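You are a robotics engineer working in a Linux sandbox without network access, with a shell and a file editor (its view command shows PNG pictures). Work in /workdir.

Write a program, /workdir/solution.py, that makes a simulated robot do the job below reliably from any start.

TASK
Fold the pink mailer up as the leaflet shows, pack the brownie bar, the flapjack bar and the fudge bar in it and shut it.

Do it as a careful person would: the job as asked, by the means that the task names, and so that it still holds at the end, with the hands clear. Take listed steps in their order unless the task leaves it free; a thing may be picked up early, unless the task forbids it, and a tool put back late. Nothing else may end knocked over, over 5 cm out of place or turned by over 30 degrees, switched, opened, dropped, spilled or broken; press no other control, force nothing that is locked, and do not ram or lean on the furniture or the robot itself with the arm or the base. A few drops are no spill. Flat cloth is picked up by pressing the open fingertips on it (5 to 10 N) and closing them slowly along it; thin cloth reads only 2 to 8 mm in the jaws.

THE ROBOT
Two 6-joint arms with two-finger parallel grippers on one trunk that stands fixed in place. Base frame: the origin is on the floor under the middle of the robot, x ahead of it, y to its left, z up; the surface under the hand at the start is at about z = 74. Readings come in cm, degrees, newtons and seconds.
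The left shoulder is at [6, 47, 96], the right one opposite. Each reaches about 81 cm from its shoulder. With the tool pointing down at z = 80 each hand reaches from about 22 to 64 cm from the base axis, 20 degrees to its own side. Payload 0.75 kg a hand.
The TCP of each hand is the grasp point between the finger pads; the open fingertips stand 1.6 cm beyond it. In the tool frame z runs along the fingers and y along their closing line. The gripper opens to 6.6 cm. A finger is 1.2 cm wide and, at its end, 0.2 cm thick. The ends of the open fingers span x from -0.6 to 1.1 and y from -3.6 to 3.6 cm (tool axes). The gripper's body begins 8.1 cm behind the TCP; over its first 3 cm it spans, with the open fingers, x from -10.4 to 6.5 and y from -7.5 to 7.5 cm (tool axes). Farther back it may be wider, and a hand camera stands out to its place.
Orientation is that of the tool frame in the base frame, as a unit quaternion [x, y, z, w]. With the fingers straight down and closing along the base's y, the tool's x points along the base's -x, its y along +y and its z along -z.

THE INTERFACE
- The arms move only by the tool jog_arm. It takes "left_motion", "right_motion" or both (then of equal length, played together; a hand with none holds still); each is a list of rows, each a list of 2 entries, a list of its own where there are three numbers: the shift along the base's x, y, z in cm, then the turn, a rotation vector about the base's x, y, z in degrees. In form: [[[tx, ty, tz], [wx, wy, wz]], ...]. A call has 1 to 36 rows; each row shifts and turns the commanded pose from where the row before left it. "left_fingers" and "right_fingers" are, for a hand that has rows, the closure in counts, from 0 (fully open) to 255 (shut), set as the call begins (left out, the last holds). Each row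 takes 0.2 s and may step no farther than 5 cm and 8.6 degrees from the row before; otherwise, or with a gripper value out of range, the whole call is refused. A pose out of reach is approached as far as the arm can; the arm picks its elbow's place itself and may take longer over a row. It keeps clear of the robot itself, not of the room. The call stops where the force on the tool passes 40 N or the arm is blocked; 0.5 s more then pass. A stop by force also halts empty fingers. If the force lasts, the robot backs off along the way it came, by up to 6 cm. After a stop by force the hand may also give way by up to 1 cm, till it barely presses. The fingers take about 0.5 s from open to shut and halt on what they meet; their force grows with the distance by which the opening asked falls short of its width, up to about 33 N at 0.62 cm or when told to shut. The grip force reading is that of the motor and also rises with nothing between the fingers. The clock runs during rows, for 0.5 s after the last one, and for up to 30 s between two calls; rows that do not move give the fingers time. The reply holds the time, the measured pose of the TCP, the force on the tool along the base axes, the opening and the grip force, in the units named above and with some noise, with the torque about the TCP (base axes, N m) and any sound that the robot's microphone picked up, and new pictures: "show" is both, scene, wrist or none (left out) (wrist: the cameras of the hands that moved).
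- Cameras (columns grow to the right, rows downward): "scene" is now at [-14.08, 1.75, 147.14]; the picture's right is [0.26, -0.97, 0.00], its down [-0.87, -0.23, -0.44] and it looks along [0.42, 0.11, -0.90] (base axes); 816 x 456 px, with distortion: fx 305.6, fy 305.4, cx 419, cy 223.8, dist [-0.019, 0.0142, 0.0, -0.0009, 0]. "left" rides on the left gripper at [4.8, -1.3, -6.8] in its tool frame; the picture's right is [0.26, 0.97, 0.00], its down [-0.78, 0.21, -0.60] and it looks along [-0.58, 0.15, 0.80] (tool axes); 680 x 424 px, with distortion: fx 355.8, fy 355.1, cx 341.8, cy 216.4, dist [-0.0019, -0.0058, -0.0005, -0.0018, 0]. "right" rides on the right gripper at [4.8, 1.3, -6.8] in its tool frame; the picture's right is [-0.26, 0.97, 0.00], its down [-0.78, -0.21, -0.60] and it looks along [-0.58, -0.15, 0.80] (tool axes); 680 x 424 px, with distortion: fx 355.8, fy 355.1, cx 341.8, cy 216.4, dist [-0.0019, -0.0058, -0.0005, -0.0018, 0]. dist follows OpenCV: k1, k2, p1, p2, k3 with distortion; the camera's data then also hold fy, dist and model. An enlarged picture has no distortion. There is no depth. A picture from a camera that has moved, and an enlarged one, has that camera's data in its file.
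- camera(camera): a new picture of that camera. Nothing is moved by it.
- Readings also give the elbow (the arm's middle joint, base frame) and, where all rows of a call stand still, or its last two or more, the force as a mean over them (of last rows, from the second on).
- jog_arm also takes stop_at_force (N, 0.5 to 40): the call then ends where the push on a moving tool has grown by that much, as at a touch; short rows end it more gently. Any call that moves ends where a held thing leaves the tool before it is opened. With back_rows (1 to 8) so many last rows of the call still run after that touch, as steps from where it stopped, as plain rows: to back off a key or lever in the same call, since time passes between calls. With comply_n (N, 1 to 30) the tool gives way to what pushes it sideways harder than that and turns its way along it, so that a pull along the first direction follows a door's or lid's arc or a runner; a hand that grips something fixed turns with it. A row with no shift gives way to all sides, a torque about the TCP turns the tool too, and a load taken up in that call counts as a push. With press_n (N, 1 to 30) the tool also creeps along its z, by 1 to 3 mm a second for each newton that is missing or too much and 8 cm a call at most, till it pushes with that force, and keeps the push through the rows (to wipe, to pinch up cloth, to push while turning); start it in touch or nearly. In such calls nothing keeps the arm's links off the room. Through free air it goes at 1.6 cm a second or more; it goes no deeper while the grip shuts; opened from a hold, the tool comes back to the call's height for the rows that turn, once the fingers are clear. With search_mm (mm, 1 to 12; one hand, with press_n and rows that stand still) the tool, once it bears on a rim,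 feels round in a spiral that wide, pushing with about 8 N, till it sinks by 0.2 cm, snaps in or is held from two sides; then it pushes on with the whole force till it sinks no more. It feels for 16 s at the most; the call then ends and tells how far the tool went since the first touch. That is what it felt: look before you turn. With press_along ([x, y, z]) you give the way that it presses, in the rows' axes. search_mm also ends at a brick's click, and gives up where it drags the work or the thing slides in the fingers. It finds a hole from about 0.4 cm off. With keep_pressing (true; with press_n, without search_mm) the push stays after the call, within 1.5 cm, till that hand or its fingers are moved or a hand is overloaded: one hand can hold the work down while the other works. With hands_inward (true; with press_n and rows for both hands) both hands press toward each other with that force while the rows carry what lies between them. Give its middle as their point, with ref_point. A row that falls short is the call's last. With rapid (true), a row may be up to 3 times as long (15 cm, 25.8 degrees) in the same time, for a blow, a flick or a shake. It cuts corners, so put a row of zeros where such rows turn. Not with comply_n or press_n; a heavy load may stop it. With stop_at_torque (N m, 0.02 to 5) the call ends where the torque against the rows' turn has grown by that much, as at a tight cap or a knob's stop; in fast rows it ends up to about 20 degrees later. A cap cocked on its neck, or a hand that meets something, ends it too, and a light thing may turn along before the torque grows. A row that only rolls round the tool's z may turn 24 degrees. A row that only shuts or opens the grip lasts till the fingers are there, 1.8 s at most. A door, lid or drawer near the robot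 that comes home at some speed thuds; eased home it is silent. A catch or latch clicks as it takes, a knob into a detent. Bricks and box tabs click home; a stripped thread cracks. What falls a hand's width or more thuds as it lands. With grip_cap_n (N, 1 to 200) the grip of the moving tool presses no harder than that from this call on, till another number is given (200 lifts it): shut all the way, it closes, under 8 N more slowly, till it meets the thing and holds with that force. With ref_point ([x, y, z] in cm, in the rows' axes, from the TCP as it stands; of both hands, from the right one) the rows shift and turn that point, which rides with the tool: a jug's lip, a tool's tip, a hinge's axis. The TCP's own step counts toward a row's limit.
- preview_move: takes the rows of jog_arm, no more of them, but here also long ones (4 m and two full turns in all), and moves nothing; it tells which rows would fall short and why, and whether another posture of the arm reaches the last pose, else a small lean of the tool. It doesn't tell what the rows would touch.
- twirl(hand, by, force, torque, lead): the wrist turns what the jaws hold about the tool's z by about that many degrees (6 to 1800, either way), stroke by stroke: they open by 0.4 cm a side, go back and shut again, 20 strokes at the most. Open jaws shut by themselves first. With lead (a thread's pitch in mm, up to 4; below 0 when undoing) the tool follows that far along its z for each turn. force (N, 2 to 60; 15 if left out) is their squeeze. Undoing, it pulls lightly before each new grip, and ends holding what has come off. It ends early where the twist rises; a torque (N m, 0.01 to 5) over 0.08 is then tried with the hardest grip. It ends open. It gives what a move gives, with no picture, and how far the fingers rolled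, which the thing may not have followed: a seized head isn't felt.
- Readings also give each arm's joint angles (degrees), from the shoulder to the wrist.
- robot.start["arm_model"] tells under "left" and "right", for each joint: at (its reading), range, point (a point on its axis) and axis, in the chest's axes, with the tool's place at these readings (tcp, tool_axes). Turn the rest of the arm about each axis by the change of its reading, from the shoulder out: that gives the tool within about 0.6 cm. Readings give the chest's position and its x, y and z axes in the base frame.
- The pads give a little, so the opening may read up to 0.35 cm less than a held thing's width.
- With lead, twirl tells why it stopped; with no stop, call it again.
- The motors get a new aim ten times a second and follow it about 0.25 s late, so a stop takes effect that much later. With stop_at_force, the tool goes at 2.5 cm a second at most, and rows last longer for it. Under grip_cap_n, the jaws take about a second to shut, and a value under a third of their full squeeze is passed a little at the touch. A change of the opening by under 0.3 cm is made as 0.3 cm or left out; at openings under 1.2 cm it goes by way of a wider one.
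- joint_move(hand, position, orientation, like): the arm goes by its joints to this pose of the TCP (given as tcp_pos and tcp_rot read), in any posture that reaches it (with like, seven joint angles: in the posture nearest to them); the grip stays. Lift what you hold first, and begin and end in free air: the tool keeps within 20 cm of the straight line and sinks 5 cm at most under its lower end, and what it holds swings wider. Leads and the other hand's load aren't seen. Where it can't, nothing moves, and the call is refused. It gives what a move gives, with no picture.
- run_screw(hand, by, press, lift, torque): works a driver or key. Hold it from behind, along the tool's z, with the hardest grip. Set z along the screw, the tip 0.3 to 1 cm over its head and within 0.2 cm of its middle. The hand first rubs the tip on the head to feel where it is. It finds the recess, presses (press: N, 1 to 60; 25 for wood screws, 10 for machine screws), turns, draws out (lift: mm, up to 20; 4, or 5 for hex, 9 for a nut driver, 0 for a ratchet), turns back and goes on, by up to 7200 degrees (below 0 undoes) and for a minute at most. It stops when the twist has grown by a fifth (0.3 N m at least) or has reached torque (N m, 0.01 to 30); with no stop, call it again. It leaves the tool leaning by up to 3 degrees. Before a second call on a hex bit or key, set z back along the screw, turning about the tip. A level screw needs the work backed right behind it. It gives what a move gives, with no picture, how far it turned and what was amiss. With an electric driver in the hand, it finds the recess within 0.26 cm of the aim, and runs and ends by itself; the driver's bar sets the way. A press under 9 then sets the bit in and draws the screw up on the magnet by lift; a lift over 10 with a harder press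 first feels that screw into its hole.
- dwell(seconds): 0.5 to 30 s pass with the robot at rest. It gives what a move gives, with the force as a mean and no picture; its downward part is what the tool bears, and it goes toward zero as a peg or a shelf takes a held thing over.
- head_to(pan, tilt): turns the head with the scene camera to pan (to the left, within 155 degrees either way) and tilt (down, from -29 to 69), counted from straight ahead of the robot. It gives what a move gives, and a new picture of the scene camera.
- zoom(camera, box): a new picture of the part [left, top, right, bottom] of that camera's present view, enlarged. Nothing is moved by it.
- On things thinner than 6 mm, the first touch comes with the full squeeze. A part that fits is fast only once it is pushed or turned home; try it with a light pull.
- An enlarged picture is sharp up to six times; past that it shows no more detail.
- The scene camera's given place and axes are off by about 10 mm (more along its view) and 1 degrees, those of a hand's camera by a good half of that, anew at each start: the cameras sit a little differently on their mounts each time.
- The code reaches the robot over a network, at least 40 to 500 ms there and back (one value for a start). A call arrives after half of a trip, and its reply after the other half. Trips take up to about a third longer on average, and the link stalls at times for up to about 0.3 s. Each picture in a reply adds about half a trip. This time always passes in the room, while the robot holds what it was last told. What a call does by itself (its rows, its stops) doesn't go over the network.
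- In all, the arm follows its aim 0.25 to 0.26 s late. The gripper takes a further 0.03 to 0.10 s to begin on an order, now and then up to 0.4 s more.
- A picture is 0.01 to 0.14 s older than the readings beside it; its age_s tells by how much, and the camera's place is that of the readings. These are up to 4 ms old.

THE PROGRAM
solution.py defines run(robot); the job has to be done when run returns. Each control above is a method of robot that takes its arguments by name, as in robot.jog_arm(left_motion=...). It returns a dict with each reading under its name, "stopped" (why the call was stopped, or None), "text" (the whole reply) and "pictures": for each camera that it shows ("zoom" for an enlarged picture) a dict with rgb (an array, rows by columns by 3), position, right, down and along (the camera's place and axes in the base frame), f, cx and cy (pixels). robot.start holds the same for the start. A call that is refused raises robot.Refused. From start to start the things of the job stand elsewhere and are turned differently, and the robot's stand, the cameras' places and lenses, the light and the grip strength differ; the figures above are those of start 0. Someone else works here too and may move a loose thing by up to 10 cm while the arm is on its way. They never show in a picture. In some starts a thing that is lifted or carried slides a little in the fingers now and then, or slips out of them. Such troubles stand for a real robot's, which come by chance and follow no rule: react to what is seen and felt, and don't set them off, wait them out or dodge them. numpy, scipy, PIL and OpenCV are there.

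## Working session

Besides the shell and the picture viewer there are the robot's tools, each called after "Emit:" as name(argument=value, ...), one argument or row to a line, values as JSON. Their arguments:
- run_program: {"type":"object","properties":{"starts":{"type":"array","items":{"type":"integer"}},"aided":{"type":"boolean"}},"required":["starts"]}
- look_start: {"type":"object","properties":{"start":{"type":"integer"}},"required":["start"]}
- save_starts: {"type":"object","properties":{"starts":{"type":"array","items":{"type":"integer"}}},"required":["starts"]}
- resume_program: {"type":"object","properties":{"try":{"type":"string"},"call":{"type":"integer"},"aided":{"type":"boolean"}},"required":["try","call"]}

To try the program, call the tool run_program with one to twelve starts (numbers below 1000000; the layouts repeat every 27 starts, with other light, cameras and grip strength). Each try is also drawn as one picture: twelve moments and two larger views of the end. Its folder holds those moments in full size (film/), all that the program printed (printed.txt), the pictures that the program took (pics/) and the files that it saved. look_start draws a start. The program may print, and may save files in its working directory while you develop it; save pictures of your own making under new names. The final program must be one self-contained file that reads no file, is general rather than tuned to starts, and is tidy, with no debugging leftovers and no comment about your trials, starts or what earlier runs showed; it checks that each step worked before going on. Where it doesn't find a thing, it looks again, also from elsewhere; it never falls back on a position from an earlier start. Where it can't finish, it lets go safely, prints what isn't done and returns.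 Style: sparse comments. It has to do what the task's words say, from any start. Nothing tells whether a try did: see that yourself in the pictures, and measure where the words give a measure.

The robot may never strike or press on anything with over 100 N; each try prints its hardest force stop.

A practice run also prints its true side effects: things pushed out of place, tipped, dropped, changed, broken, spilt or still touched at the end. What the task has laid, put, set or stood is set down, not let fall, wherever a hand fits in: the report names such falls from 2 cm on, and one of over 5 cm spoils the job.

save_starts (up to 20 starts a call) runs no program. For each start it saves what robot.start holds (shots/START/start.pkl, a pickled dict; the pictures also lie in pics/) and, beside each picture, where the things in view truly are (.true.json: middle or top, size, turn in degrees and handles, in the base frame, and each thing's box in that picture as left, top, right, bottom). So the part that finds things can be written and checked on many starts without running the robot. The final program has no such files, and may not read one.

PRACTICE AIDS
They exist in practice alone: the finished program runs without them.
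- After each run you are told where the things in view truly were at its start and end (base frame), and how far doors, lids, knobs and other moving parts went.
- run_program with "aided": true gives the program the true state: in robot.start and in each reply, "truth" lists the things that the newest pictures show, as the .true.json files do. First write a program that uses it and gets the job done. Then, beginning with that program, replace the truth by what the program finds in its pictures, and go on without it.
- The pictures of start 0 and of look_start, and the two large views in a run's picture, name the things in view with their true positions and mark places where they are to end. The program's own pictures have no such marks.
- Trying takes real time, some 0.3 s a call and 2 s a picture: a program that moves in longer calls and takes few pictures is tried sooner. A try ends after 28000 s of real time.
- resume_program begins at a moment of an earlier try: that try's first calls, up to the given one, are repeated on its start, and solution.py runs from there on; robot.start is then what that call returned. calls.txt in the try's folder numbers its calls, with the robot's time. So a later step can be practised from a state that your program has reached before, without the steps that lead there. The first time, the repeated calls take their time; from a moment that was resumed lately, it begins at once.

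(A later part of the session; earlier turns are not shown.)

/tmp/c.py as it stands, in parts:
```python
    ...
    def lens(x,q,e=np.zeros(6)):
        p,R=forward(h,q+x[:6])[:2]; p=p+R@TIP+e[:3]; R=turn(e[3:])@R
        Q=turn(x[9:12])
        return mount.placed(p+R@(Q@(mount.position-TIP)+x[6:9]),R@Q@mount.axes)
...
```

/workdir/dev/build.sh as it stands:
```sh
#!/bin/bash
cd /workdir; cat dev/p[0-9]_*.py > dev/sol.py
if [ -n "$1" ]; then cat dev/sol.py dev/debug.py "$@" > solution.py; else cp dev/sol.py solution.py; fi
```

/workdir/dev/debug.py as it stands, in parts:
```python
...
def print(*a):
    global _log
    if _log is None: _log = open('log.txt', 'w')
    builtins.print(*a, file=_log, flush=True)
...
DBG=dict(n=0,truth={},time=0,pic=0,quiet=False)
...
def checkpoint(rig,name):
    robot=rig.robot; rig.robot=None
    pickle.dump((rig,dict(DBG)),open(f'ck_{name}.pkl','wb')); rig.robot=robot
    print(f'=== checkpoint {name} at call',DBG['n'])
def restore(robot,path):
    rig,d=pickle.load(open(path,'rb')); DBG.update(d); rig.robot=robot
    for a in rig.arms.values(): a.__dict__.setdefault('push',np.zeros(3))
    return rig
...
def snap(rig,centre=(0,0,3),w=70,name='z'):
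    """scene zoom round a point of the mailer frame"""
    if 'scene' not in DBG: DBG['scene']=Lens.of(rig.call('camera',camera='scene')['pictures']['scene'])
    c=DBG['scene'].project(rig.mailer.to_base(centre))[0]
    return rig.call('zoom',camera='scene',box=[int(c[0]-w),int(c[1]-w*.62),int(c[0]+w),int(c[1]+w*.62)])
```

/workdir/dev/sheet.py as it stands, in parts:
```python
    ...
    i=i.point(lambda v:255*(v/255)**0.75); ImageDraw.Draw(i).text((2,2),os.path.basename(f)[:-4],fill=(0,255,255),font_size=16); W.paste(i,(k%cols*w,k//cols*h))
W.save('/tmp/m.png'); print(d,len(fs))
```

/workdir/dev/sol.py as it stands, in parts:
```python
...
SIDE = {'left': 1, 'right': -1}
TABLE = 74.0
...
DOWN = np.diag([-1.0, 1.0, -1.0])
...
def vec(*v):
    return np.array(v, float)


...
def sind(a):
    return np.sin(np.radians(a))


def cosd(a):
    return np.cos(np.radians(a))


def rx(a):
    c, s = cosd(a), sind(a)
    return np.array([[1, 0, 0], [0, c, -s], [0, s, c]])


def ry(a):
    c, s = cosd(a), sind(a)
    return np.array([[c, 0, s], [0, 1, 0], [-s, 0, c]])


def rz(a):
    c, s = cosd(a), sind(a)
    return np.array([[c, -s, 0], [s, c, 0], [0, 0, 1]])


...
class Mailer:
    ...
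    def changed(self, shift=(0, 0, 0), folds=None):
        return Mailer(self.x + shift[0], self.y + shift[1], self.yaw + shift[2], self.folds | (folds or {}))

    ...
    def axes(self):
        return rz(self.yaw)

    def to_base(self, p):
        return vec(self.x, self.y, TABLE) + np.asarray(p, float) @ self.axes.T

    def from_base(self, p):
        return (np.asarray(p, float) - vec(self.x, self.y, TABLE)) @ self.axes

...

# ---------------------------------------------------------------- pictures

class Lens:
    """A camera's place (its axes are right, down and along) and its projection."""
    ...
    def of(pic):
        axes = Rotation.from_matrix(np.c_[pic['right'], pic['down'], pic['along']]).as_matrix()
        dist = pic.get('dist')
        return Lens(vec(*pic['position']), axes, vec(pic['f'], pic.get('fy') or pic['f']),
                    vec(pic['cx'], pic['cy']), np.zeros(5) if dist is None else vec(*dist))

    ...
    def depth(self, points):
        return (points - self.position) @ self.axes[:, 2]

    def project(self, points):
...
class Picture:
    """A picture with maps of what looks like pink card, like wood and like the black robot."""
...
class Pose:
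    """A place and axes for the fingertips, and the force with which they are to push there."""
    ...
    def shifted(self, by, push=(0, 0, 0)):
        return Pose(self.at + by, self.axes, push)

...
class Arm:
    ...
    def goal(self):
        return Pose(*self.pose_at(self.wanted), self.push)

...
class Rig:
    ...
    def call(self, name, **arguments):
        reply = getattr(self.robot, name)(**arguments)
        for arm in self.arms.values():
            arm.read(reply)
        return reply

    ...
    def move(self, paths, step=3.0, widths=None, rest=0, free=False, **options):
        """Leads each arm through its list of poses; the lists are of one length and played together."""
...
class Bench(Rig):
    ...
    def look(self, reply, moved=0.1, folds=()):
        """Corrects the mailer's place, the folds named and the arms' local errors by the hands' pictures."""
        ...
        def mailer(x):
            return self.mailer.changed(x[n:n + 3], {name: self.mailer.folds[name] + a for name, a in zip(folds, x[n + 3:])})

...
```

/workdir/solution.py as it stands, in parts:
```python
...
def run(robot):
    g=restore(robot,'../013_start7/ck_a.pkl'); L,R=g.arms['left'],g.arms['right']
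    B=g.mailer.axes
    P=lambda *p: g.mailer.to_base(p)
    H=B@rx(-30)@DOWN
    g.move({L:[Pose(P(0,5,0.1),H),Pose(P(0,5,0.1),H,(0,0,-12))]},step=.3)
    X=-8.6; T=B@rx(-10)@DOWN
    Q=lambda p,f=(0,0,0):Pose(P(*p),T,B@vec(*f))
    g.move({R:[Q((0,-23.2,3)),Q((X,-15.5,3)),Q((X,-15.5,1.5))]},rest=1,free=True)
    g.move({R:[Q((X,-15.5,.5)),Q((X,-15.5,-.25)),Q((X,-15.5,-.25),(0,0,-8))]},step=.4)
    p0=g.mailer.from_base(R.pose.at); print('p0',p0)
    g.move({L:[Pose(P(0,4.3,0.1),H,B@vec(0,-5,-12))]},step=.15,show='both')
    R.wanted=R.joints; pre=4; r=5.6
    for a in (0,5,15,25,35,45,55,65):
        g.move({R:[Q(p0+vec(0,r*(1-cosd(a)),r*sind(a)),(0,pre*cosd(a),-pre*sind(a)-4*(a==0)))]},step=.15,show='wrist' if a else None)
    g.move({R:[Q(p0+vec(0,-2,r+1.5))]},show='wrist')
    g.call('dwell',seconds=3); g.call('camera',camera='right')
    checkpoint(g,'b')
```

```bash
cd /workdir
cat > /tmp/e.py <<'E'
def run(robot):
    g=restore(robot,'../016_start7/ck_b.pkl'); L,R=g.arms['left'],g.arms['right']
    B=g.mailer.axes
    P=lambda *p: g.mailer.to_base(p)
    X=-8.6; T=B@rx(35)@DOWN
    Q=lambda a,r=4.6:Pose(P(X,-9.8-r*cosd(a)-.25*sind(a),r*sind(a)-.25*cosd(a)),T)
    g.move({L:[Pose(P(3,7,0.1),L.goal.axes,(0,0,-12))]}) if 0 else None
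    g.move({R:[Pose(P(X,-17,2),T),Q(18)]},step=1.5)
    a0=18
    for a1 in (80,100,120,140,160,172):
        g.move({R:[Q(a) for a in np.linspace(a0,a1,int((a1-a0)/10)+1)]},step=.8,show='wrist')
        a0=a1-60
        g.move({R:[Q(a) for a in np.linspace(a1,a0,7)]},step=.8,show='wrist')
    snap(g,(-6,-5,2),50)
    g.call('dwell',seconds=30); g.call('camera',camera='right')
    g.call('dwell',seconds=30); g.call('camera',camera='right')
E
dev/build.sh /tmp/e.py
```

```text
(no output)
```

Emit:
resume_program(
  try="016_start7",
  call=25,
  aided=true,
)

```text
start 7: the program ran to its end; ended at 162 s after 18 calls; force stops 0; side effects: bake box is still touched; bake box right front ear is still touched; picture: runs/017_start7/film.png
truly, at the start (base frame, cm): pink mailer middle [33.8, 2.4, 74.1], turned -94.0 degrees; brownie bar middle [50.7, 26.0, 74.9], turned 96.0 degrees; pink mailer inside top [34.2, 2.3, 74.2], turned -94.0 degrees; flapjack bar middle [54.9, -37.2, 74.8], turned 18.0 degrees; fudge bar middle [46.4, -27.8, 74.8], turned 9.0 degrees; pink mailer right inner wall middle [32.4, -17.2, 74.1], turned to 0.0 degrees (shut 90.0, open 0.0); pink mailer right wall top middle [32.7, -13.8, 74.1], turned to 0.0 degrees (shut 90.0, open 0.0); pink mailer right outer wall middle [32.9, -10.4, 74.1], turned to 0.0 degrees (shut 90.0, open 0.0); pink mailer left outer wall middle [34.7, 15.1, 74.1], turned to 0.0 degrees (shut 90.0, open 0.0); pink mailer right back ear middle [42.1, -10.3, 74.1], turned to 0.0 degrees (shut 90.0, open 0.0); pink mailer left wall top middle [34.9, 18.6, 74.1], turned to 0.0 degrees (shut 90.0, open 0.0); pink mailer left front ear middle [25.5, 15.0, 74.1], turned to -0.0 degrees (shut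 90.0, open 0.0); pink mailer left back ear middle [43.8, 13.8, 74.1], turned to 0.0 degrees (shut 90.0, open 0.0); pink mailer front wall middle [24.6, 3.0, 74.1], turned to 0.0 degrees (shut 90.0, open 0.0); pink mailer left inner wall middle [35.2, 21.9, 74.1], turned to 0.0 degrees (shut 90.0, open 0.0); pink mailer back wall middle [43.1, 1.7, 74.1], turned to -0.0 degrees (shut 90.0, open 0.0)
truly, at the end (base frame, cm): pink mailer middle [33.8, 1.6, 74.1], turned -94.0 degrees; brownie bar middle [50.7, 26.0, 74.9], turned 96.0 degrees; pink mailer inside top [34.2, 1.6, 74.2], turned -94.0 degrees; flapjack bar middle [54.9, -37.2, 74.8], turned 18.0 degrees; fudge bar middle [46.4, -27.8, 74.8], turned 9.0 degrees; pink mailer right front ear middle [24.0, -6.2, 76.7], turned to 108.6 degrees (shut 90.0, open 0.0); pink mailer left outer wall middle [34.7, 14.4, 74.1], turned to 0.0 degrees (shut 90.0, open 0.0); pink mailer left wall top middle [35.0, 17.8, 74.1], turned to -0.0 degrees (shut 90.0, open 0.0); pink mailer front wall middle [24.6, 2.3, 74.1], turned to 0.0 degrees (shut 90.0, open 0.0); pink mailer back wall middle [43.1, 0.9, 74.1], turned to 0.0 degrees (shut 90.0, open 0.0); pink mailer right outer wall middle [32.8, -11.2, 74.1], turned to -0.0 degrees (shut 90.0, open 0.0); pink mailer left back ear middle [43.8, 12.9, 74.1], turned to 0.0 degrees (shut 90.0, open 0.0); pink mailer left front ear middle [25.6, 14.3, 74.1], turned to 0.0 degrees (shut 90.0, open 0.0); pink mailer right wall top middle [32.6, -14.6, 74.1], turned to 0.0 degrees (shut 90.0, open 0.0); pink mailer left inner wall middle [35.3, 21.1, 74.1], turned to -0.0 degrees (shut 90.0, open 0.0); pink mailer right inner wall middle [32.3, -18.0, 74.1], turned to -0.0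 degrees (shut 90.0, open 0.0)
truly, parts that move: pink mailer right inner wall turns from 90 (shut) to 0 (open) degrees: 0 at the start, 0 to 0 on the way, -0 at the end; pink mailer right wall top turns from 90 (shut) to 0 (open) degrees: 0 at the start, 0 to 0 on the way, 0 at the end; pink mailer right outer wall turns from 90 (shut) to 0 (open) degrees: 0 at the start, 0 to 0 on the way, -0 at the end; pink mailer left outer wall turns from 90 (shut) to 0 (open) degrees: 0 at the start, 0 to 0 on the way, 0 at the end; pink mailer right back ear turns from 90 (shut) to 0 (open) degrees: 0 at the start, 0 to 0 on the way, 0 at the end; pink mailer left wall top turns from 90 (shut) to 0 (open) degrees: 0 at the start, 0 to 0 on the way, -0 at the end; pink mailer left front ear turns from 90 (shut) to 0 (open) degrees: -0 at the start, -0 to -0 on the way, 0 at the end; pink mailer left back ear turns from 90 (shut) to 0 (open) degrees: 0 at the start, 0 to 0 on the way, 0 at the end
```

```bash
cd /workdir; cat $(ls -d runs/* | tail -1)/log.txt
```

```text
#26 t56 jog_ | r [ -8.52 -14.56   0.94] e[ 0.08 -0.31 -0.24] F[ -2. -14.  11.] w0.00/22
#27 t60 jog_ | r [ -8.44 -10.98   4.42] e[ 0.16 -0.14 -0.06] F[-3. -8.  3.] w0.00/22
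      ## [[33.8, 1.8, 74.1] -4 t0] rfe=78
#28 t63 jog_ | r [ -8.58 -14.27   1.34] e[ 0.02 -0.06 -0.  ] F[0. 2. 4.] w0.00/22
      ## [[33.8, 1.8, 74.1] -4 t0] rfe=38
#29 t67 jog_ | r [-8.42 -9.44  4.46] e[ 0.18 -0.19 -0.11] F[-3. -8.  2.] w0.00/22
      ## [[33.8, 1.7, 74.1] -4 t0] F=0.3 rfe=97
#30 t70 jog_ | r [ -8.62 -13.51   2.69] e[-0.02 -0.02 -0.08] F[-1.  2.  3.] w0.00/22
      ## [[33.8, 1.7, 74.1] -4 t0] rfe=48
#31 t74 jog_ | r [-8.51 -7.86  4.09] e[ 0.09 -0.14 -0.02] F[-3. -7.  4.] w0.00/22
      ## [[33.8, 1.7, 74.1] -4 t0] rfe=117
#32 t78 jog_ | r [ -8.63 -12.34   3.61] e[-0.03 -0.02 -0.25] F[ 2.  7. -4.] w0.00/22
      ## [[33.8, 1.7, 74.1] -4 t0] rfe=63
#33 t82 jog_ | r [-8.53 -6.47  3.11] e[ 0.07 -0.03 -0.04] F[-2. -5.  6.] w0.00/22
      ## [[33.8, 1.7, 74.1] -4 t0] rfe=138
#34 t85 jog_ | r [ -8.63 -10.91   4.27] e[-0.03 -0.06 -0.22] F[ 3.  8. -5.] w0.00/22
      ## [[33.8, 1.7, 74.1] -4 t0] rfe=79
#35 t90 jog_ | r [-8.53 -5.63  1.88] e[ 0.07 -0.06  0.07] F[-1. -6.  6.] w0.00/22
      ## [[33.8, 1.7, 74.1] -4 t0] rfe=156
#36 t93 jog_ | r [-8.76 -9.34  4.28] e[-0.16 -0.09 -0.29] F[ 3.  7. -4.] w0.00/22
      ## [[33.8, 1.7, 74.1] -4 t0] rfe=99
#37 t97 jog_ | r [-8.54 -5.23  0.9 ] e[0.06 0.05 0.01] F[-1. -5.  5.] w0.00/22
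      ## [[33.8, 1.7, 74.1] -4 t0] rfe=170
#38 t100 jog_ | r [-8.72 -8.41  4.06] e[-0.12 -0.1  -0.29] F[ 3.  8. -5.] w0.00/22
      ## [[33.8, 1.7, 74.1] -4 t0] rfe=111
#39 t100 zoom
      ## [[33.8, 1.7, 74.1] -4 t0] rfe=110
#40 t131 dwel
#41 t131 came
      ## [[33.8, 1.6, 74.1] -4 t0] rfe=109
#42 t162 dwel
#43 t162 came
      ## [[33.8, 1.6, 74.1] -4 t0] rfe=109
```

```bash
cd /workdir; cat > /tmp/e.py <<'E'
def run(robot):
    g=restore(robot,'../016_start7/ck_b.pkl'); L,R=g.arms['left'],g.arms['right']
    B=g.mailer.axes; DBG['quiet']=True
    P=lambda *p: g.mailer.to_base(p)
    X=-8.6; T=B@rx(35)@DOWN
    Q=lambda a,r=4.6:Pose(P(X,-9.8-r*cosd(a)-.25*sind(a),r*sind(a)-.25*cosd(a)),T)
    g.move({R:[Pose(P(X,-17,2),T),Q(22)]},step=1.5)
    a0=22
    ang=lambda: DBG['truth']['pink mailer right front ear']['now']
    for a1,wait in ((92,0),(92,30),(92,0),(92,0),(122,0),(150,0),(182,0),(182,20)):
        g.move({R:[Q(a) for a in np.linspace(a0,a1,int((a1-a0)/10)+1)]},step=1.2,show='wrist'); m=ang()
        if wait: g.call('dwell',seconds=wait)
        a0=max(22,a1*.5-25)
        g.move({R:[Q(a) for a in np.linspace(a1,a0,8)]},step=1.2,show='wrist')
        print(a1,wait,m,'->',ang(),'finger',a0)
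    checkpoint(g,'c')
    g.call('dwell',seconds=30); g.call('camera',camera='right'); print(ang())
    g.move({R:[Pose(P(X,-13,7.5),T),Pose(P(X,-7,7.5),B@DOWN),Pose(P(X,-7,4.5),B@DOWN)]})
    for y,z in ((-12,4.2),(-14,2.5),(-14.2,.6)):
        g.move({R:[Pose(P(X,y,z),B@DOWN)]},step=1,show='wrist'); m=ang()
        g.move({R:[Pose(P(X,-10,4.5),B@DOWN),Pose(P(X,-8,4.5),B@DOWN)]},step=1,show='wrist'); print(m,'->',ang())
E
dev/build.sh /tmp/e.py
```

```text
(no output)
```

Emit:
resume_program(
  try="016_start7",
  call=25,
  aided=true,
)

```text
start 7: the program ran to its end; ended at 198 s after 28 calls; force stops 0; side effects: bake box is still touched; picture: runs/018_start7/film.png
truly, at the start (base frame, cm): pink mailer middle [33.8, 2.4, 74.1], turned -94.0 degrees; brownie bar middle [50.7, 26.0, 74.9], turned 96.0 degrees; pink mailer inside top [34.2, 2.3, 74.2], turned -94.0 degrees; flapjack bar middle [54.9, -37.2, 74.8], turned 18.0 degrees; fudge bar middle [46.4, -27.8, 74.8], turned 9.0 degrees; pink mailer right inner wall middle [32.4, -17.2, 74.1], turned to 0.0 degrees (shut 90.0, open 0.0); pink mailer right wall top middle [32.7, -13.8, 74.1], turned to 0.0 degrees (shut 90.0, open 0.0); pink mailer right outer wall middle [32.9, -10.4, 74.1], turned to 0.0 degrees (shut 90.0, open 0.0); pink mailer left outer wall middle [34.7, 15.1, 74.1], turned to 0.0 degrees (shut 90.0, open 0.0); pink mailer right back ear middle [42.1, -10.3, 74.1], turned to 0.0 degrees (shut 90.0, open 0.0); pink mailer left wall top middle [34.9, 18.6, 74.1], turned to 0.0 degrees (shut 90.0, open 0.0); pink mailer left front ear middle [25.5, 15.0, 74.1], turned to -0.0 degrees (shut 90.0, open 0.0); pink mailer left back ear middle [43.8, 13.8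, 74.1], turned to 0.0 degrees (shut 90.0, open 0.0); pink mailer front wall middle [24.6, 3.0, 74.1], turned to 0.0 degrees (shut 90.0, open 0.0); pink mailer left inner wall middle [35.2, 21.9, 74.1], turned to 0.0 degrees (shut 90.0, open 0.0); pink mailer back wall middle [43.1, 1.7, 74.1], turned to -0.0 degrees (shut 90.0, open 0.0)
truly, at the end (base frame, cm): pink mailer middle [33.8, 1.6, 74.1], turned -94.0 degrees; pink mailer inside top [34.2, 1.6, 74.2], turned -94.0 degrees; flapjack bar middle [54.9, -37.2, 74.8], turned 18.0 degrees; fudge bar middle [46.4, -27.8, 74.8], turned 9.0 degrees; pink mailer right front ear middle [23.8, -9.2, 75.7], turned to 35.4 degrees (shut 90.0, open 0.0); pink mailer left outer wall middle [34.8, 14.4, 74.1], turned to 0.0 degrees (shut 90.0, open 0.0); pink mailer front wall middle [24.6, 2.3, 74.1], turned to 0.0 degrees (shut 90.0, open 0.0); pink mailer left wall top middle [35.0, 17.8, 74.1], turned to -0.0 degrees (shut 90.0, open 0.0); pink mailer back wall middle [43.1, 0.9, 74.1], turned to 0.0 degrees (shut 90.0, open 0.0); pink mailer left back ear middle [43.8, 12.9, 74.1], turned to 0.0 degrees (shut 90.0, open 0.0); pink mailer left front ear middle [25.6, 14.3, 74.1], turned to 0.0 degrees (shut 90.0, open 0.0); pink mailer right outer wall middle [32.8, -11.2, 74.1], turned to -0.0 degrees (shut 90.0, open 0.0); pink mailer right wall top middle [32.6, -14.6, 74.1], turned to 0.0 degrees (shut 90.0, open 0.0); pink mailer left inner wall middle [35.3, 21.2, 74.1], turned to -0.0 degrees (shut 90.0, open 0.0); pink mailer right inner wall middle [32.3, -17.9, 74.1], turned to -0.0 degrees (shut 90.0, open 0.0); pink mailer right back ear middle [42.0, -11.1, 74.1], turned to 0.0 degrees (shut 90.0,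 open 0.0)
truly, parts that move: pink mailer right inner wall turns from 90 (shut) to 0 (open) degrees: 0 at the start, 0 to 0 on the way, -0 at the end; pink mailer right wall top turns from 90 (shut) to 0 (open) degrees: 0 at the start, 0 to 0 on the way, 0 at the end; pink mailer right outer wall turns from 90 (shut) to 0 (open) degrees: 0 at the start, 0 to 0 on the way, -0 at the end; pink mailer left outer wall turns from 90 (shut) to 0 (open) degrees: 0 at the start, 0 to 0 on the way, 0 at the end; pink mailer right back ear turns from 90 (shut) to 0 (open) degrees: 0 at the start, 0 to 0 on the way, 0 at the end; pink mailer left wall top turns from 90 (shut) to 0 (open) degrees: 0 at the start, 0 to 0 on the way, -0 at the end; pink mailer left front ear turns from 90 (shut) to 0 (open) degrees: -0 at the start, -0 to -0 on the way, 0 at the end; pink mailer left back ear turns from 90 (shut) to 0 (open) degrees: 0 at the start, 0 to 0 on the way, 0 at the end
```

```bash
cd /workdir; cat $(ls -d runs/* | tail -1)/log.txt
```

```text
92 0 89.6 -> 43.9 finger 22
92 30 91.2 -> 54.9 finger 22
92 0 91.4 -> 54.9 finger 22
92 0 91.5 -> 54.9 finger 22
122 0 121.2 -> 62.4 finger 36.0
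150 0 148.1 -> 76.0 finger 50.0
182 0 172.0 -> 92.1 finger 66.0
182 20 172.0 -> 103.9 finger 66.0
=== checkpoint c at call 44
103.9
59.6 -> 83.7
27.4 -> 59.0
4.4 -> 35.4
```

```bash
cd /workdir
cat > /tmp/top.py <<'E'
import sys,pickle,json; sys.path.insert(0,'dev')
from sol import *
ims=[]
for s in map(int,sys.argv[1:]):
    st=pickle.load(open(f'shots/{s}/start.pkl','rb')); P=Picture(st['pictures']['scene'])
    xs=np.arange(90,5,-.25); ys=np.arange(50,-50,-.25)
    G=np.stack(np.broadcast_arrays(xs[:,None],ys[None],74.),-1)
    uv=P.lens.project(G.reshape(-1,3)).reshape(len(xs),len(ys),2).astype(np.float32)
    im=cv2.remap(P.rgb,uv[...,0],uv[...,1],cv2.INTER_LINEAR)
    for x in range(10,90,10): im[int((90-x)*4),::4]=(0,0,255)
    for y in range(-40,50,10): im[::4,int((50-y)*4)]=(0,0,255) if y else (255,0,0)
    cv2.putText(im,str(s),(4,24),0,.8,(0,255,255),2); ims.append(im)
while len(ims)%4: ims.append(ims[0]*0)
cv2.imwrite('/tmp/m.png',np.vstack([np.hstack(ims[k:k+4]) for k in range(0,len(ims),4)])[...,::-1])
E
python3 /tmp/top.py 3 15 10 17 18 4 1 11 14 21 24 5
```

```text
(no output)
```

View /tmp/m.png

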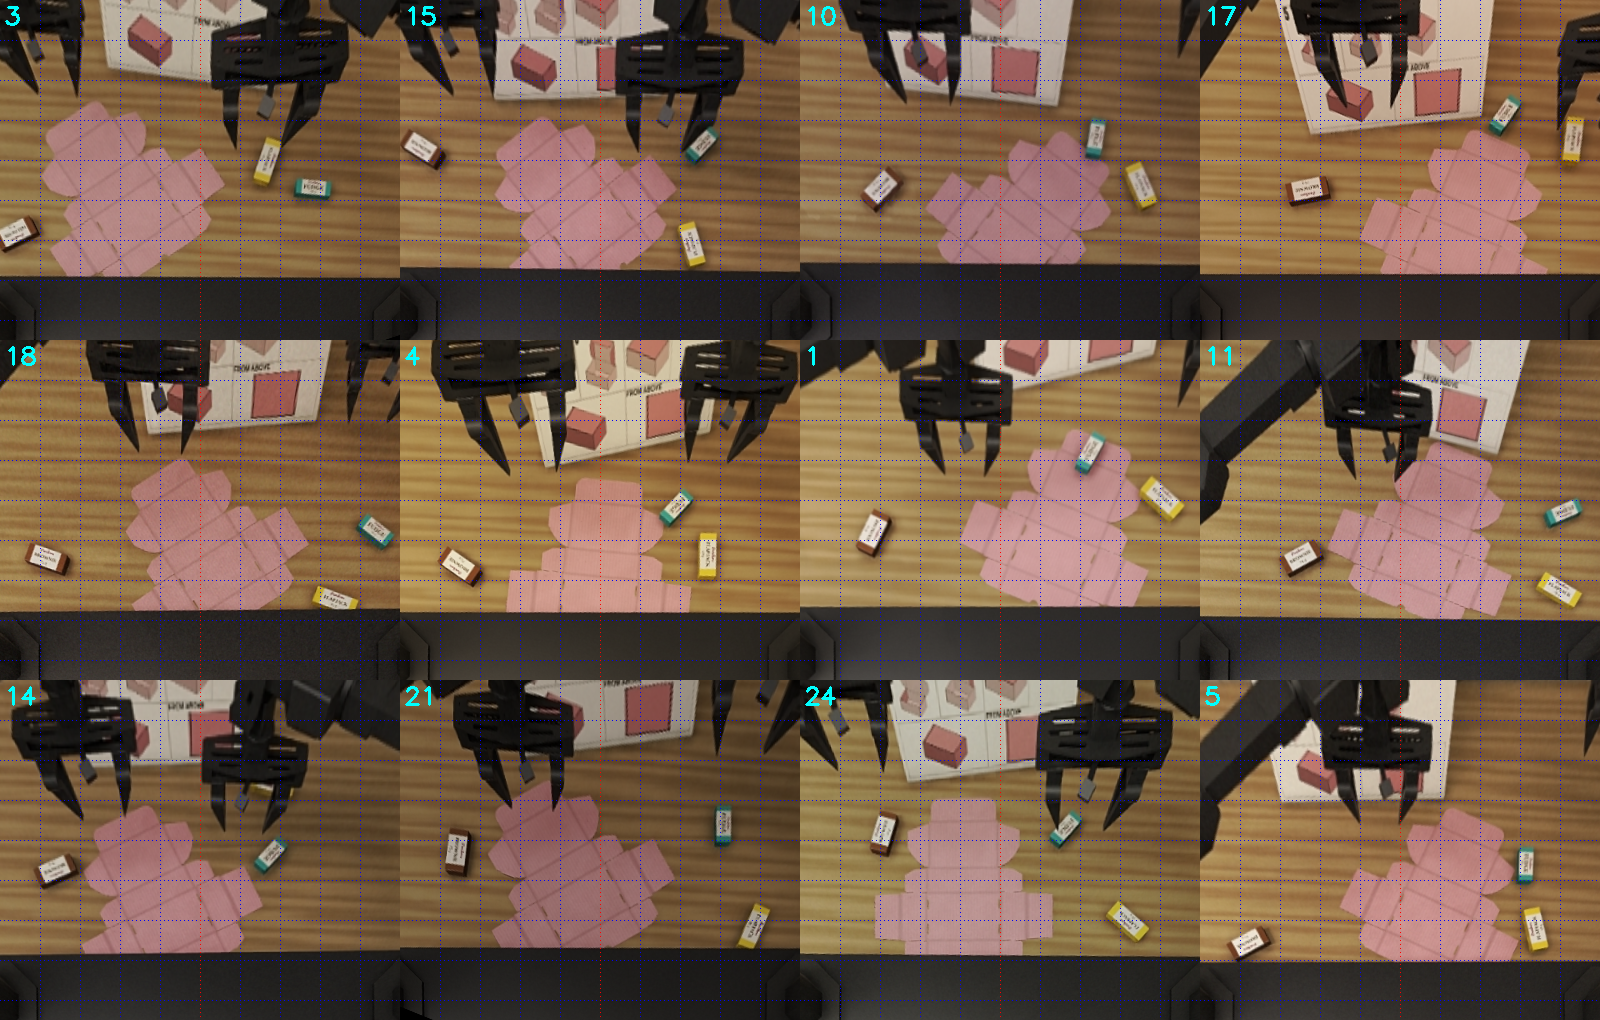

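```bash
cd /workdir; cat > /tmp/top2.py <<'E'
import sys,pickle,json; sys.path.insert(0,'dev')
from sol import *
ims=[]
def top(P,s):
    xs=np.arange(45,-5,-.25); ys=np.arange(50,-50,-.25)
    G=np.stack(np.broadcast_arrays(xs[:,None],ys[None],74.),-1).reshape(-1,3)
    uv=P.lens.project(G); uv[P.lens.depth(G)<1]=-5
    uv=uv.reshape(len(xs),len(ys),2).astype(np.float32)
    return cv2.remap(P.rgb,uv[...,0],uv[...,1],cv2.INTER_LINEAR)
for s in map(int,sys.argv[1:]):
    st=pickle.load(open(f'shots/{s}/start.pkl','rb'))
    a,b=[top(Picture(st['pictures'][h]),s) for h in SIDE]
    im=np.where(a.max(2,keepdims=True)>b.max(2,keepdims=True),a,b).copy()
    for x in range(0,45,10): im[int((45-x)*4),::4]=(0,0,255)
    cv2.putText(im,str(s),(4,24),0,.8,(0,255,255),2); ims.append(im)
while len(ims)%4: ims.append(ims[0]*0)
cv2.imwrite('/tmp/m.png',np.vstack([np.hstack(ims[k:k+4]) for k in range(0,len(ims),4)])[...,::-1])
E
python3 /tmp/top2.py 3 15 10 17 18 4 1 11 14 21 24 5 7 0 12 22
```

```text
(no output)
```

View /tmp/m.png

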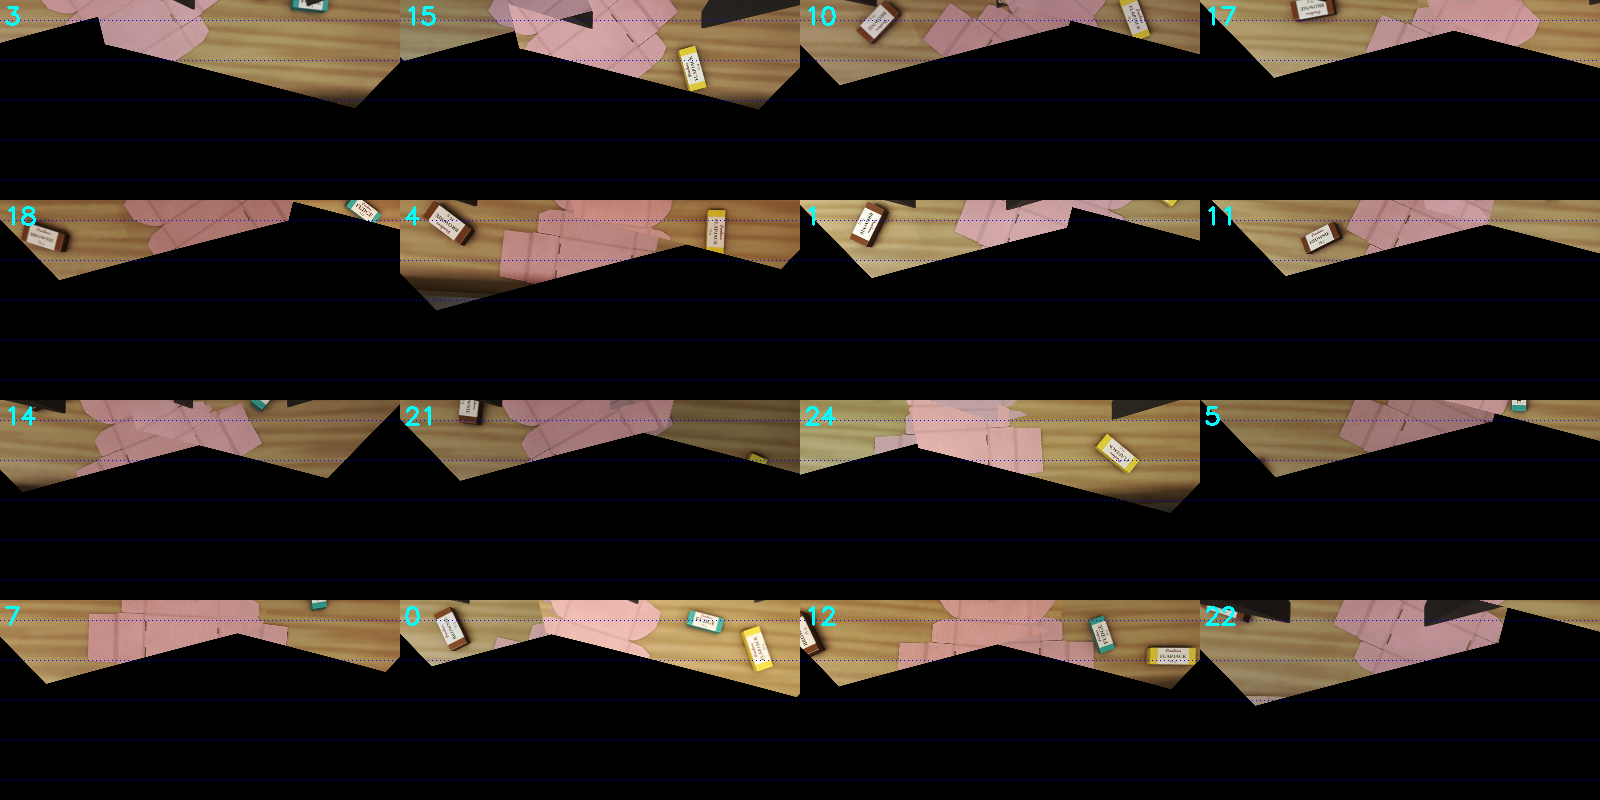

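```bash
cd /workdir; cat > /tmp/top3.py <<'E'
import sys,pickle,json,glob; sys.path.insert(0,'dev')
from sol import *
xs=np.arange(45,-5,-.25); ys=np.arange(50,-50,-.25)
G=np.stack(np.broadcast_arrays(xs[:,None],ys[None],74.),-1).reshape(-1,3)
ims=[]
for run in sys.argv[1:]:
    c=[]
    for f in sorted(glob.glob(f'runs/{run}*/pics/*_left.png')+glob.glob(f'runs/{run}*/pics/*_right.png')):
        j=json.load(open(f[:-4]+'.json')); 
        if not c and not ims: print(j) if f.endswith('000_left.png') else 0
        j['rgb']=cv2.imread(f)[...,::-1]; l=Lens.of(j)
        uv=l.project(G); uv[l.depth(G)<1]=-5; uv=uv.reshape(len(xs),len(ys),2).astype(np.float32)
        im=cv2.remap(np.ascontiguousarray(j['rgb']),uv[...,0],uv[...,1],cv2.INTER_LINEAR)
        c.append(((im[88:].max(2)>60).sum(),f,im))
    for n,f,im in sorted(c,key=lambda t:-t[0])[:4]:
        for x in range(0,45,10): im[int((45-x)*4),::4]=(0,0,255)
        cv2.putText(im,f[5:16]+f[-14:-4],(4,24),0,.6,(0,255,255),2); ims.append(im)
while len(ims)%4: ims.append(ims[0]*0)
cv2.imwrite('/tmp/m.png',np.vstack([np.hstack(ims[k:k+4]) for k in range(0,len(ims),4)])[...,::-1])
E
python3 /tmp/top3.py 011 007 012 004
```

```text
{'position': [30.46, 1.68, 105.69], 'right': [-0.248, 0.9686, 0.0226], 'down': [0.7855, 0.1873, 0.5899], 'along': [0.5671, 0.164, -0.8072], 'f': 355.8, 'cx': 341.8, 'cy': 216.4, 'fy': 355.1, 'dist': [-0.0019, -0.0058, -0.0005, -0.0018, 0], 'model': 'radial', 'age_s': 0.093}
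```

View /tmp/m.png

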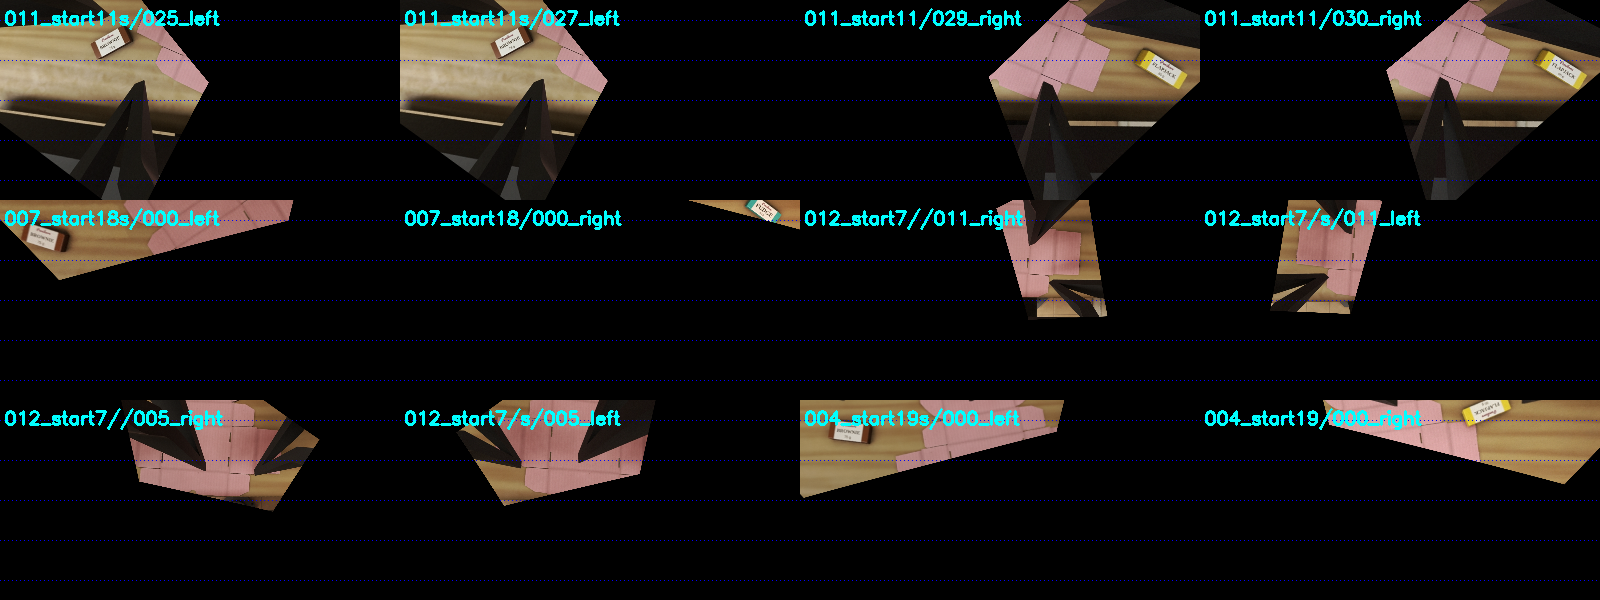

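```bash
cd /workdir
cat > dev/p5_fold.py <<'E'


# ---------------------------------------------------------------- folding

UP = vec(0, 0, 1)


def leaning(x, y, roll=0):
    """Tool axes in the mailer's frame, with the wrist leaning by x toward the lid and by y to the left."""
    return rx(-y) @ ry(x) @ rz(roll) @ DOWN


def along(out, angle):
    """The direction of a panel that lay along out and has been folded up by this angle."""
    return out * cosd(angle) + UP * sind(angle)


class Folder(Bench):

    def at(self, point, axes, push=(0, 0, 0)):
        B = self.mailer.axes
        return Pose(self.mailer.to_base(point), B @ axes, B @ vec(*push))

    def where(self, arm):
        return self.mailer.from_base(arm.pose.at)

    def travel(self, targets, height, **options):
        """Up, over at this height above the table and down to the poses."""
        paths = {}
        for arm, pose in targets.items():
            here = arm.goal
            paths[arm] = [here.shifted(UP * max(TABLE + height - here.at[2], 0)),
                          pose.shifted(UP * max(TABLE + height - pose.at[2], 0)), pose]
        return self.move(paths, free=True, rest=1, **options)

    def press(self, arm, point, axes, force=12):
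        self.move({arm: [self.at((*point, 0.6), axes), self.at((*point, 0.1), axes),
                         self.at((*point, 0.1), axes, (0, 0, -force))]}, step=0.5)

    def lift_edge(self, arm, holder, edge, out, radius, axes, angle):
        """Lifts a flat panel by the friction of a fingertip against its edge."""
        spot = vec(*edge, 0) + 0.62 * out
        self.move({arm: [self.at(spot + 0.5 * UP, axes), self.at(spot - 0.2 * UP, axes),
                         self.at(spot - 0.2 * UP, axes, -8 * UP)]}, step=0.5)
        foot, held, B = self.where(arm), holder.goal, self.mailer.axes
        self.move({holder: [held.shifted(B @ out * 0.8, held.push + B @ out * 5)]}, step=0.2)
        arm.wanted = arm.joints
        path = [self.at(foot, axes, -4 * out - 4 * UP)]
        path += [self.at(foot + radius * (along(out, a) - out), axes, -4 * along(out, a)) for a in np.linspace(4, angle, 12)]
        self.move({arm: path[:3]}, step=0.15)
        self.move({arm: path[3:] + [path[-1].shifted(UP * 0.8 + B @ out * 0.5)]}, step=0.4)

    def fold_over(self, arm, pivot, out, radius, axes, face, start, end, reach=1.5):
        """Pushes a raised panel on round its crease; face is the slope of the finger's side that meets it."""
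        def tip(a):
            return vec(*pivot, 0.1) + radius * along(out, a) - reach * along(out, max(a, face)) + 0.2 * along(out, max(a, face) - 90)

        path = [self.at(tip(a), axes) for a in np.linspace(start, end, 16)]
        self.move({arm: [path[0].shifted(self.mailer.axes @ out * 1.5 + UP * 2)] + path}, step=1.0)
E
cat > /tmp/e.py <<'E'
def run(robot):
    g=restore(robot,'../013_start7/ck_a.pkl'); L,R=g.arms['left'],g.arms['right']; g.__class__=Folder
    # front wall
    H=leaning(0,30); T=leaning(10,-15); out=vec(-1,0,0)
    r=g.travel({L:g.at((3.5,6,2),H),R:g.at((-12,-6.5,3),T)},4,widths={L:0,R:0},show='wrist'); g.look(r)
    g.press(L,(3.5,6),H)
    h=L.goal; g.move({L:[h.shifted(g.mailer.axes@vec(1.5,0,0),h.push+vec(5,0,0))]},step=.3); g.mailer=g.mailer.changed((1.5,-.1,0))
    L.push=h.push
    r=g.move({R:[g.at((-13.3,-6.5,2),T)]},show='wrist',rest=1,free=True); g.look(r,moved=.4)
    g.lift_edge(R,L,(-12.75,-6.5),out,6.3,T,80)
    r=g.move({R:[g.at((-13,-6.5,7),leaning(0,-15))]},show='wrist'); g.mailer=g.mailer.changed(g.mailer.axes@out*.4,{'front':40}); g.look(r,.4,['front'])
    g.fold_over(R,(-6.1,-6.5),out,6.3,leaning(0,-15),109,25,174)
    g.call('camera',camera='right')
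    r=g.move({R:[g.at((-5,-6.5,5),leaning(0,-15)),g.at((-10,-6.5,6),leaning(0,-15)),g.at((-10,-10,10),leaning(0,-15))]},show='wrist',step=1.5)
    g.mailer=g.mailer.changed(folds={'front':90}); g.look(r,.4,['front'])
    snap(g,(0,0,2),80)
    checkpoint(g,'front')
    # back ears
    for A,Hd in ((R,L),(L,R)):
        s=A.side; out=vec(0,s,0); T=leaning(0,-10*s); H=leaning(0,-30*s)
        r=g.travel({Hd:g.at((3,-6*s,2),H),A:g.at((8.6,15.6*s,2),T)},10,show='wrist'); g.look(r,.3)
        g.press(Hd,(3,-6*s),H)
        g.lift_edge(A,Hd,(8.6,14.95*s),out,5.6,T,70)
        g.mailer=g.mailer.changed(g.mailer.axes@out*.4)
        r=g.move({A:[g.at((8.6,17*s,5),leaning(0,35*s))]},show='wrist')
        g.fold_over(A,(8.6,9.35*s),out,5.6,leaning(0,35*s),78,22,174)
        r=g.move({A:[g.at((8.6,8*s,4.5),leaning(0,35*s)),g.at((8.6,13*s,5),leaning(0,35*s))]},show='wrist',step=1.5)
        g.mailer=g.mailer.changed(folds={A.hand+' back ear':90}); g.look(r,.4,[A.hand+' back ear'])
    snap(g,(0,0,2),80)
    checkpoint(g,'ears')
E
dev/build.sh /tmp/e.py
```

```text
(no output)
```

Emit:
resume_program(
  try="013_start7",
  call=10,
  aided=true,
)

```text
start 7: the program ran to its end; ended at 107 s after 32 calls; force stops 0; side effects: bake box is still touched; picture: runs/019_start7/film.png
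truly, at the start (base frame, cm): pink mailer middle [33.8, 2.4, 74.1], turned -94.0 degrees; brownie bar middle [50.7, 26.0, 74.9], turned 96.0 degrees; pink mailer inside top [34.2, 2.3, 74.2], turned -94.0 degrees; flapjack bar middle [54.9, -37.2, 74.8], turned 18.0 degrees; fudge bar middle [46.4, -27.8, 74.8], turned 9.0 degrees; pink mailer right inner wall middle [32.4, -17.2, 74.1], turned to 0.0 degrees (shut 90.0, open 0.0); pink mailer right wall top middle [32.7, -13.8, 74.1], turned to 0.0 degrees (shut 90.0, open 0.0); pink mailer right outer wall middle [32.9, -10.4, 74.1], turned to 0.0 degrees (shut 90.0, open 0.0); pink mailer left outer wall middle [34.7, 15.1, 74.1], turned to 0.0 degrees (shut 90.0, open 0.0); pink mailer right back ear middle [42.1, -10.3, 74.1], turned to 0.0 degrees (shut 90.0, open 0.0); pink mailer left wall top middle [34.9, 18.6, 74.1], turned to 0.0 degrees (shut 90.0, open 0.0); pink mailer left front ear middle [25.5, 15.0, 74.1], turned to -0.0 degrees (shut 90.0, open 0.0); pink mailer left back ear middle [43.8, 13.8, 74.1], turned to 0.0 degrees (shut 90.0, open 0.0); pink mailer front wall middle [24.6, 3.0, 74.1], turned to 0.0 degrees (shut 90.0, open 0.0); pink mailer left inner wall middle [35.2, 21.9, 74.1], turned to 0.0 degrees (shut 90.0, open 0.0); pink mailer back wall middle [43.1, 1.7, 74.1], turned to -0.0 degrees (shut 90.0, open 0.0)
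truly, at the end (base frame, cm): pink mailer middle [34.4, 1.9, 74.1], turned -92.0 degrees; brownie bar middle [50.7, 26.0, 74.9], turned 96.0 degrees; pink mailer inside top [34.8, 1.9, 74.2], turned -92.0 degrees; flapjack bar middle [54.9, -37.2, 74.8], turned 18.0 degrees; fudge bar middle [46.4, -27.8, 74.8], turned 9.0 degrees; pink mailer left back ear middle [44.0, 13.6, 74.1], turned to 0.0 degrees (shut 90.0, open 0.0); pink mailer right outer wall middle [33.9, -10.9, 74.1], turned to 0.0 degrees (shut 90.0, open 0.0); pink mailer right back ear middle [43.1, -10.4, 74.5], turned to 8.1 degrees (shut 90.0, open 0.0); pink mailer back wall middle [43.7, 1.6, 74.1], turned to 0.0 degrees (shut 90.0, open 0.0); pink mailer right wall top middle [33.8, -14.3, 74.1], turned to 0.0 degrees (shut 90.0, open 0.0); pink mailer left outer wall middle [34.9, 14.7, 74.1], turned to 0.0 degrees (shut 90.0, open 0.0); pink mailer left wall top middle [35.0, 18.1, 74.1], turned to 0.0 degrees (shut 90.0, open 0.0); pink mailer left lid wing middle [53.4, 12.4, 74.1], turned to 0.0 degrees (shut 90.0, open 0.0); pink mailer left inner wall middle [35.1, 21.5, 74.1], turned to -0.0 degrees (shut 90.0, open 0.0); pink mailer right front ear middle [24.8, -9.8, 74.1], turned to 0.0 degrees (shut 90.0, open 0.0); pink mailer right inner wall middle [33.6, -17.7, 74.1], turned to -0.0 degrees (shut 90.0, open 0.0)
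truly, parts that move: pink mailer right inner wall turns from 90 (shut) to 0 (open) degrees: 0 at the start, 0 to 0 on the way, -0 at the end; pink mailer right wall top turns from 90 (shut) to 0 (open) degrees: 0 at the start, 0 to 0 on the way, 0 at the end; pink mailer right outer wall turns from 90 (shut) to 0 (open) degrees: 0 at the start, 0 to 0 on the way, 0 at the end; pink mailer left outer wall turns from 90 (shut) to 0 (open) degrees: 0 at the start, 0 to 0 on the way, 0 at the end; pink mailer right back ear turns from 90 (shut) to 0 (open) degrees: 0 at the start, 0 to 8.1 on the way, 8.1 at the end; pink mailer left wall top turns from 90 (shut) to 0 (open) degrees: 0 at the start, 0 to 0 on the way, 0 at the end; pink mailer left front ear turns from 90 (shut) to 0 (open) degrees: -0 at the start, -0 to -0 on the way, 0 at the end; pink mailer left back ear turns from 90 (shut) to 0 (open) degrees: 0 at the start, 0 to 0 on the way, 0 at the end
```

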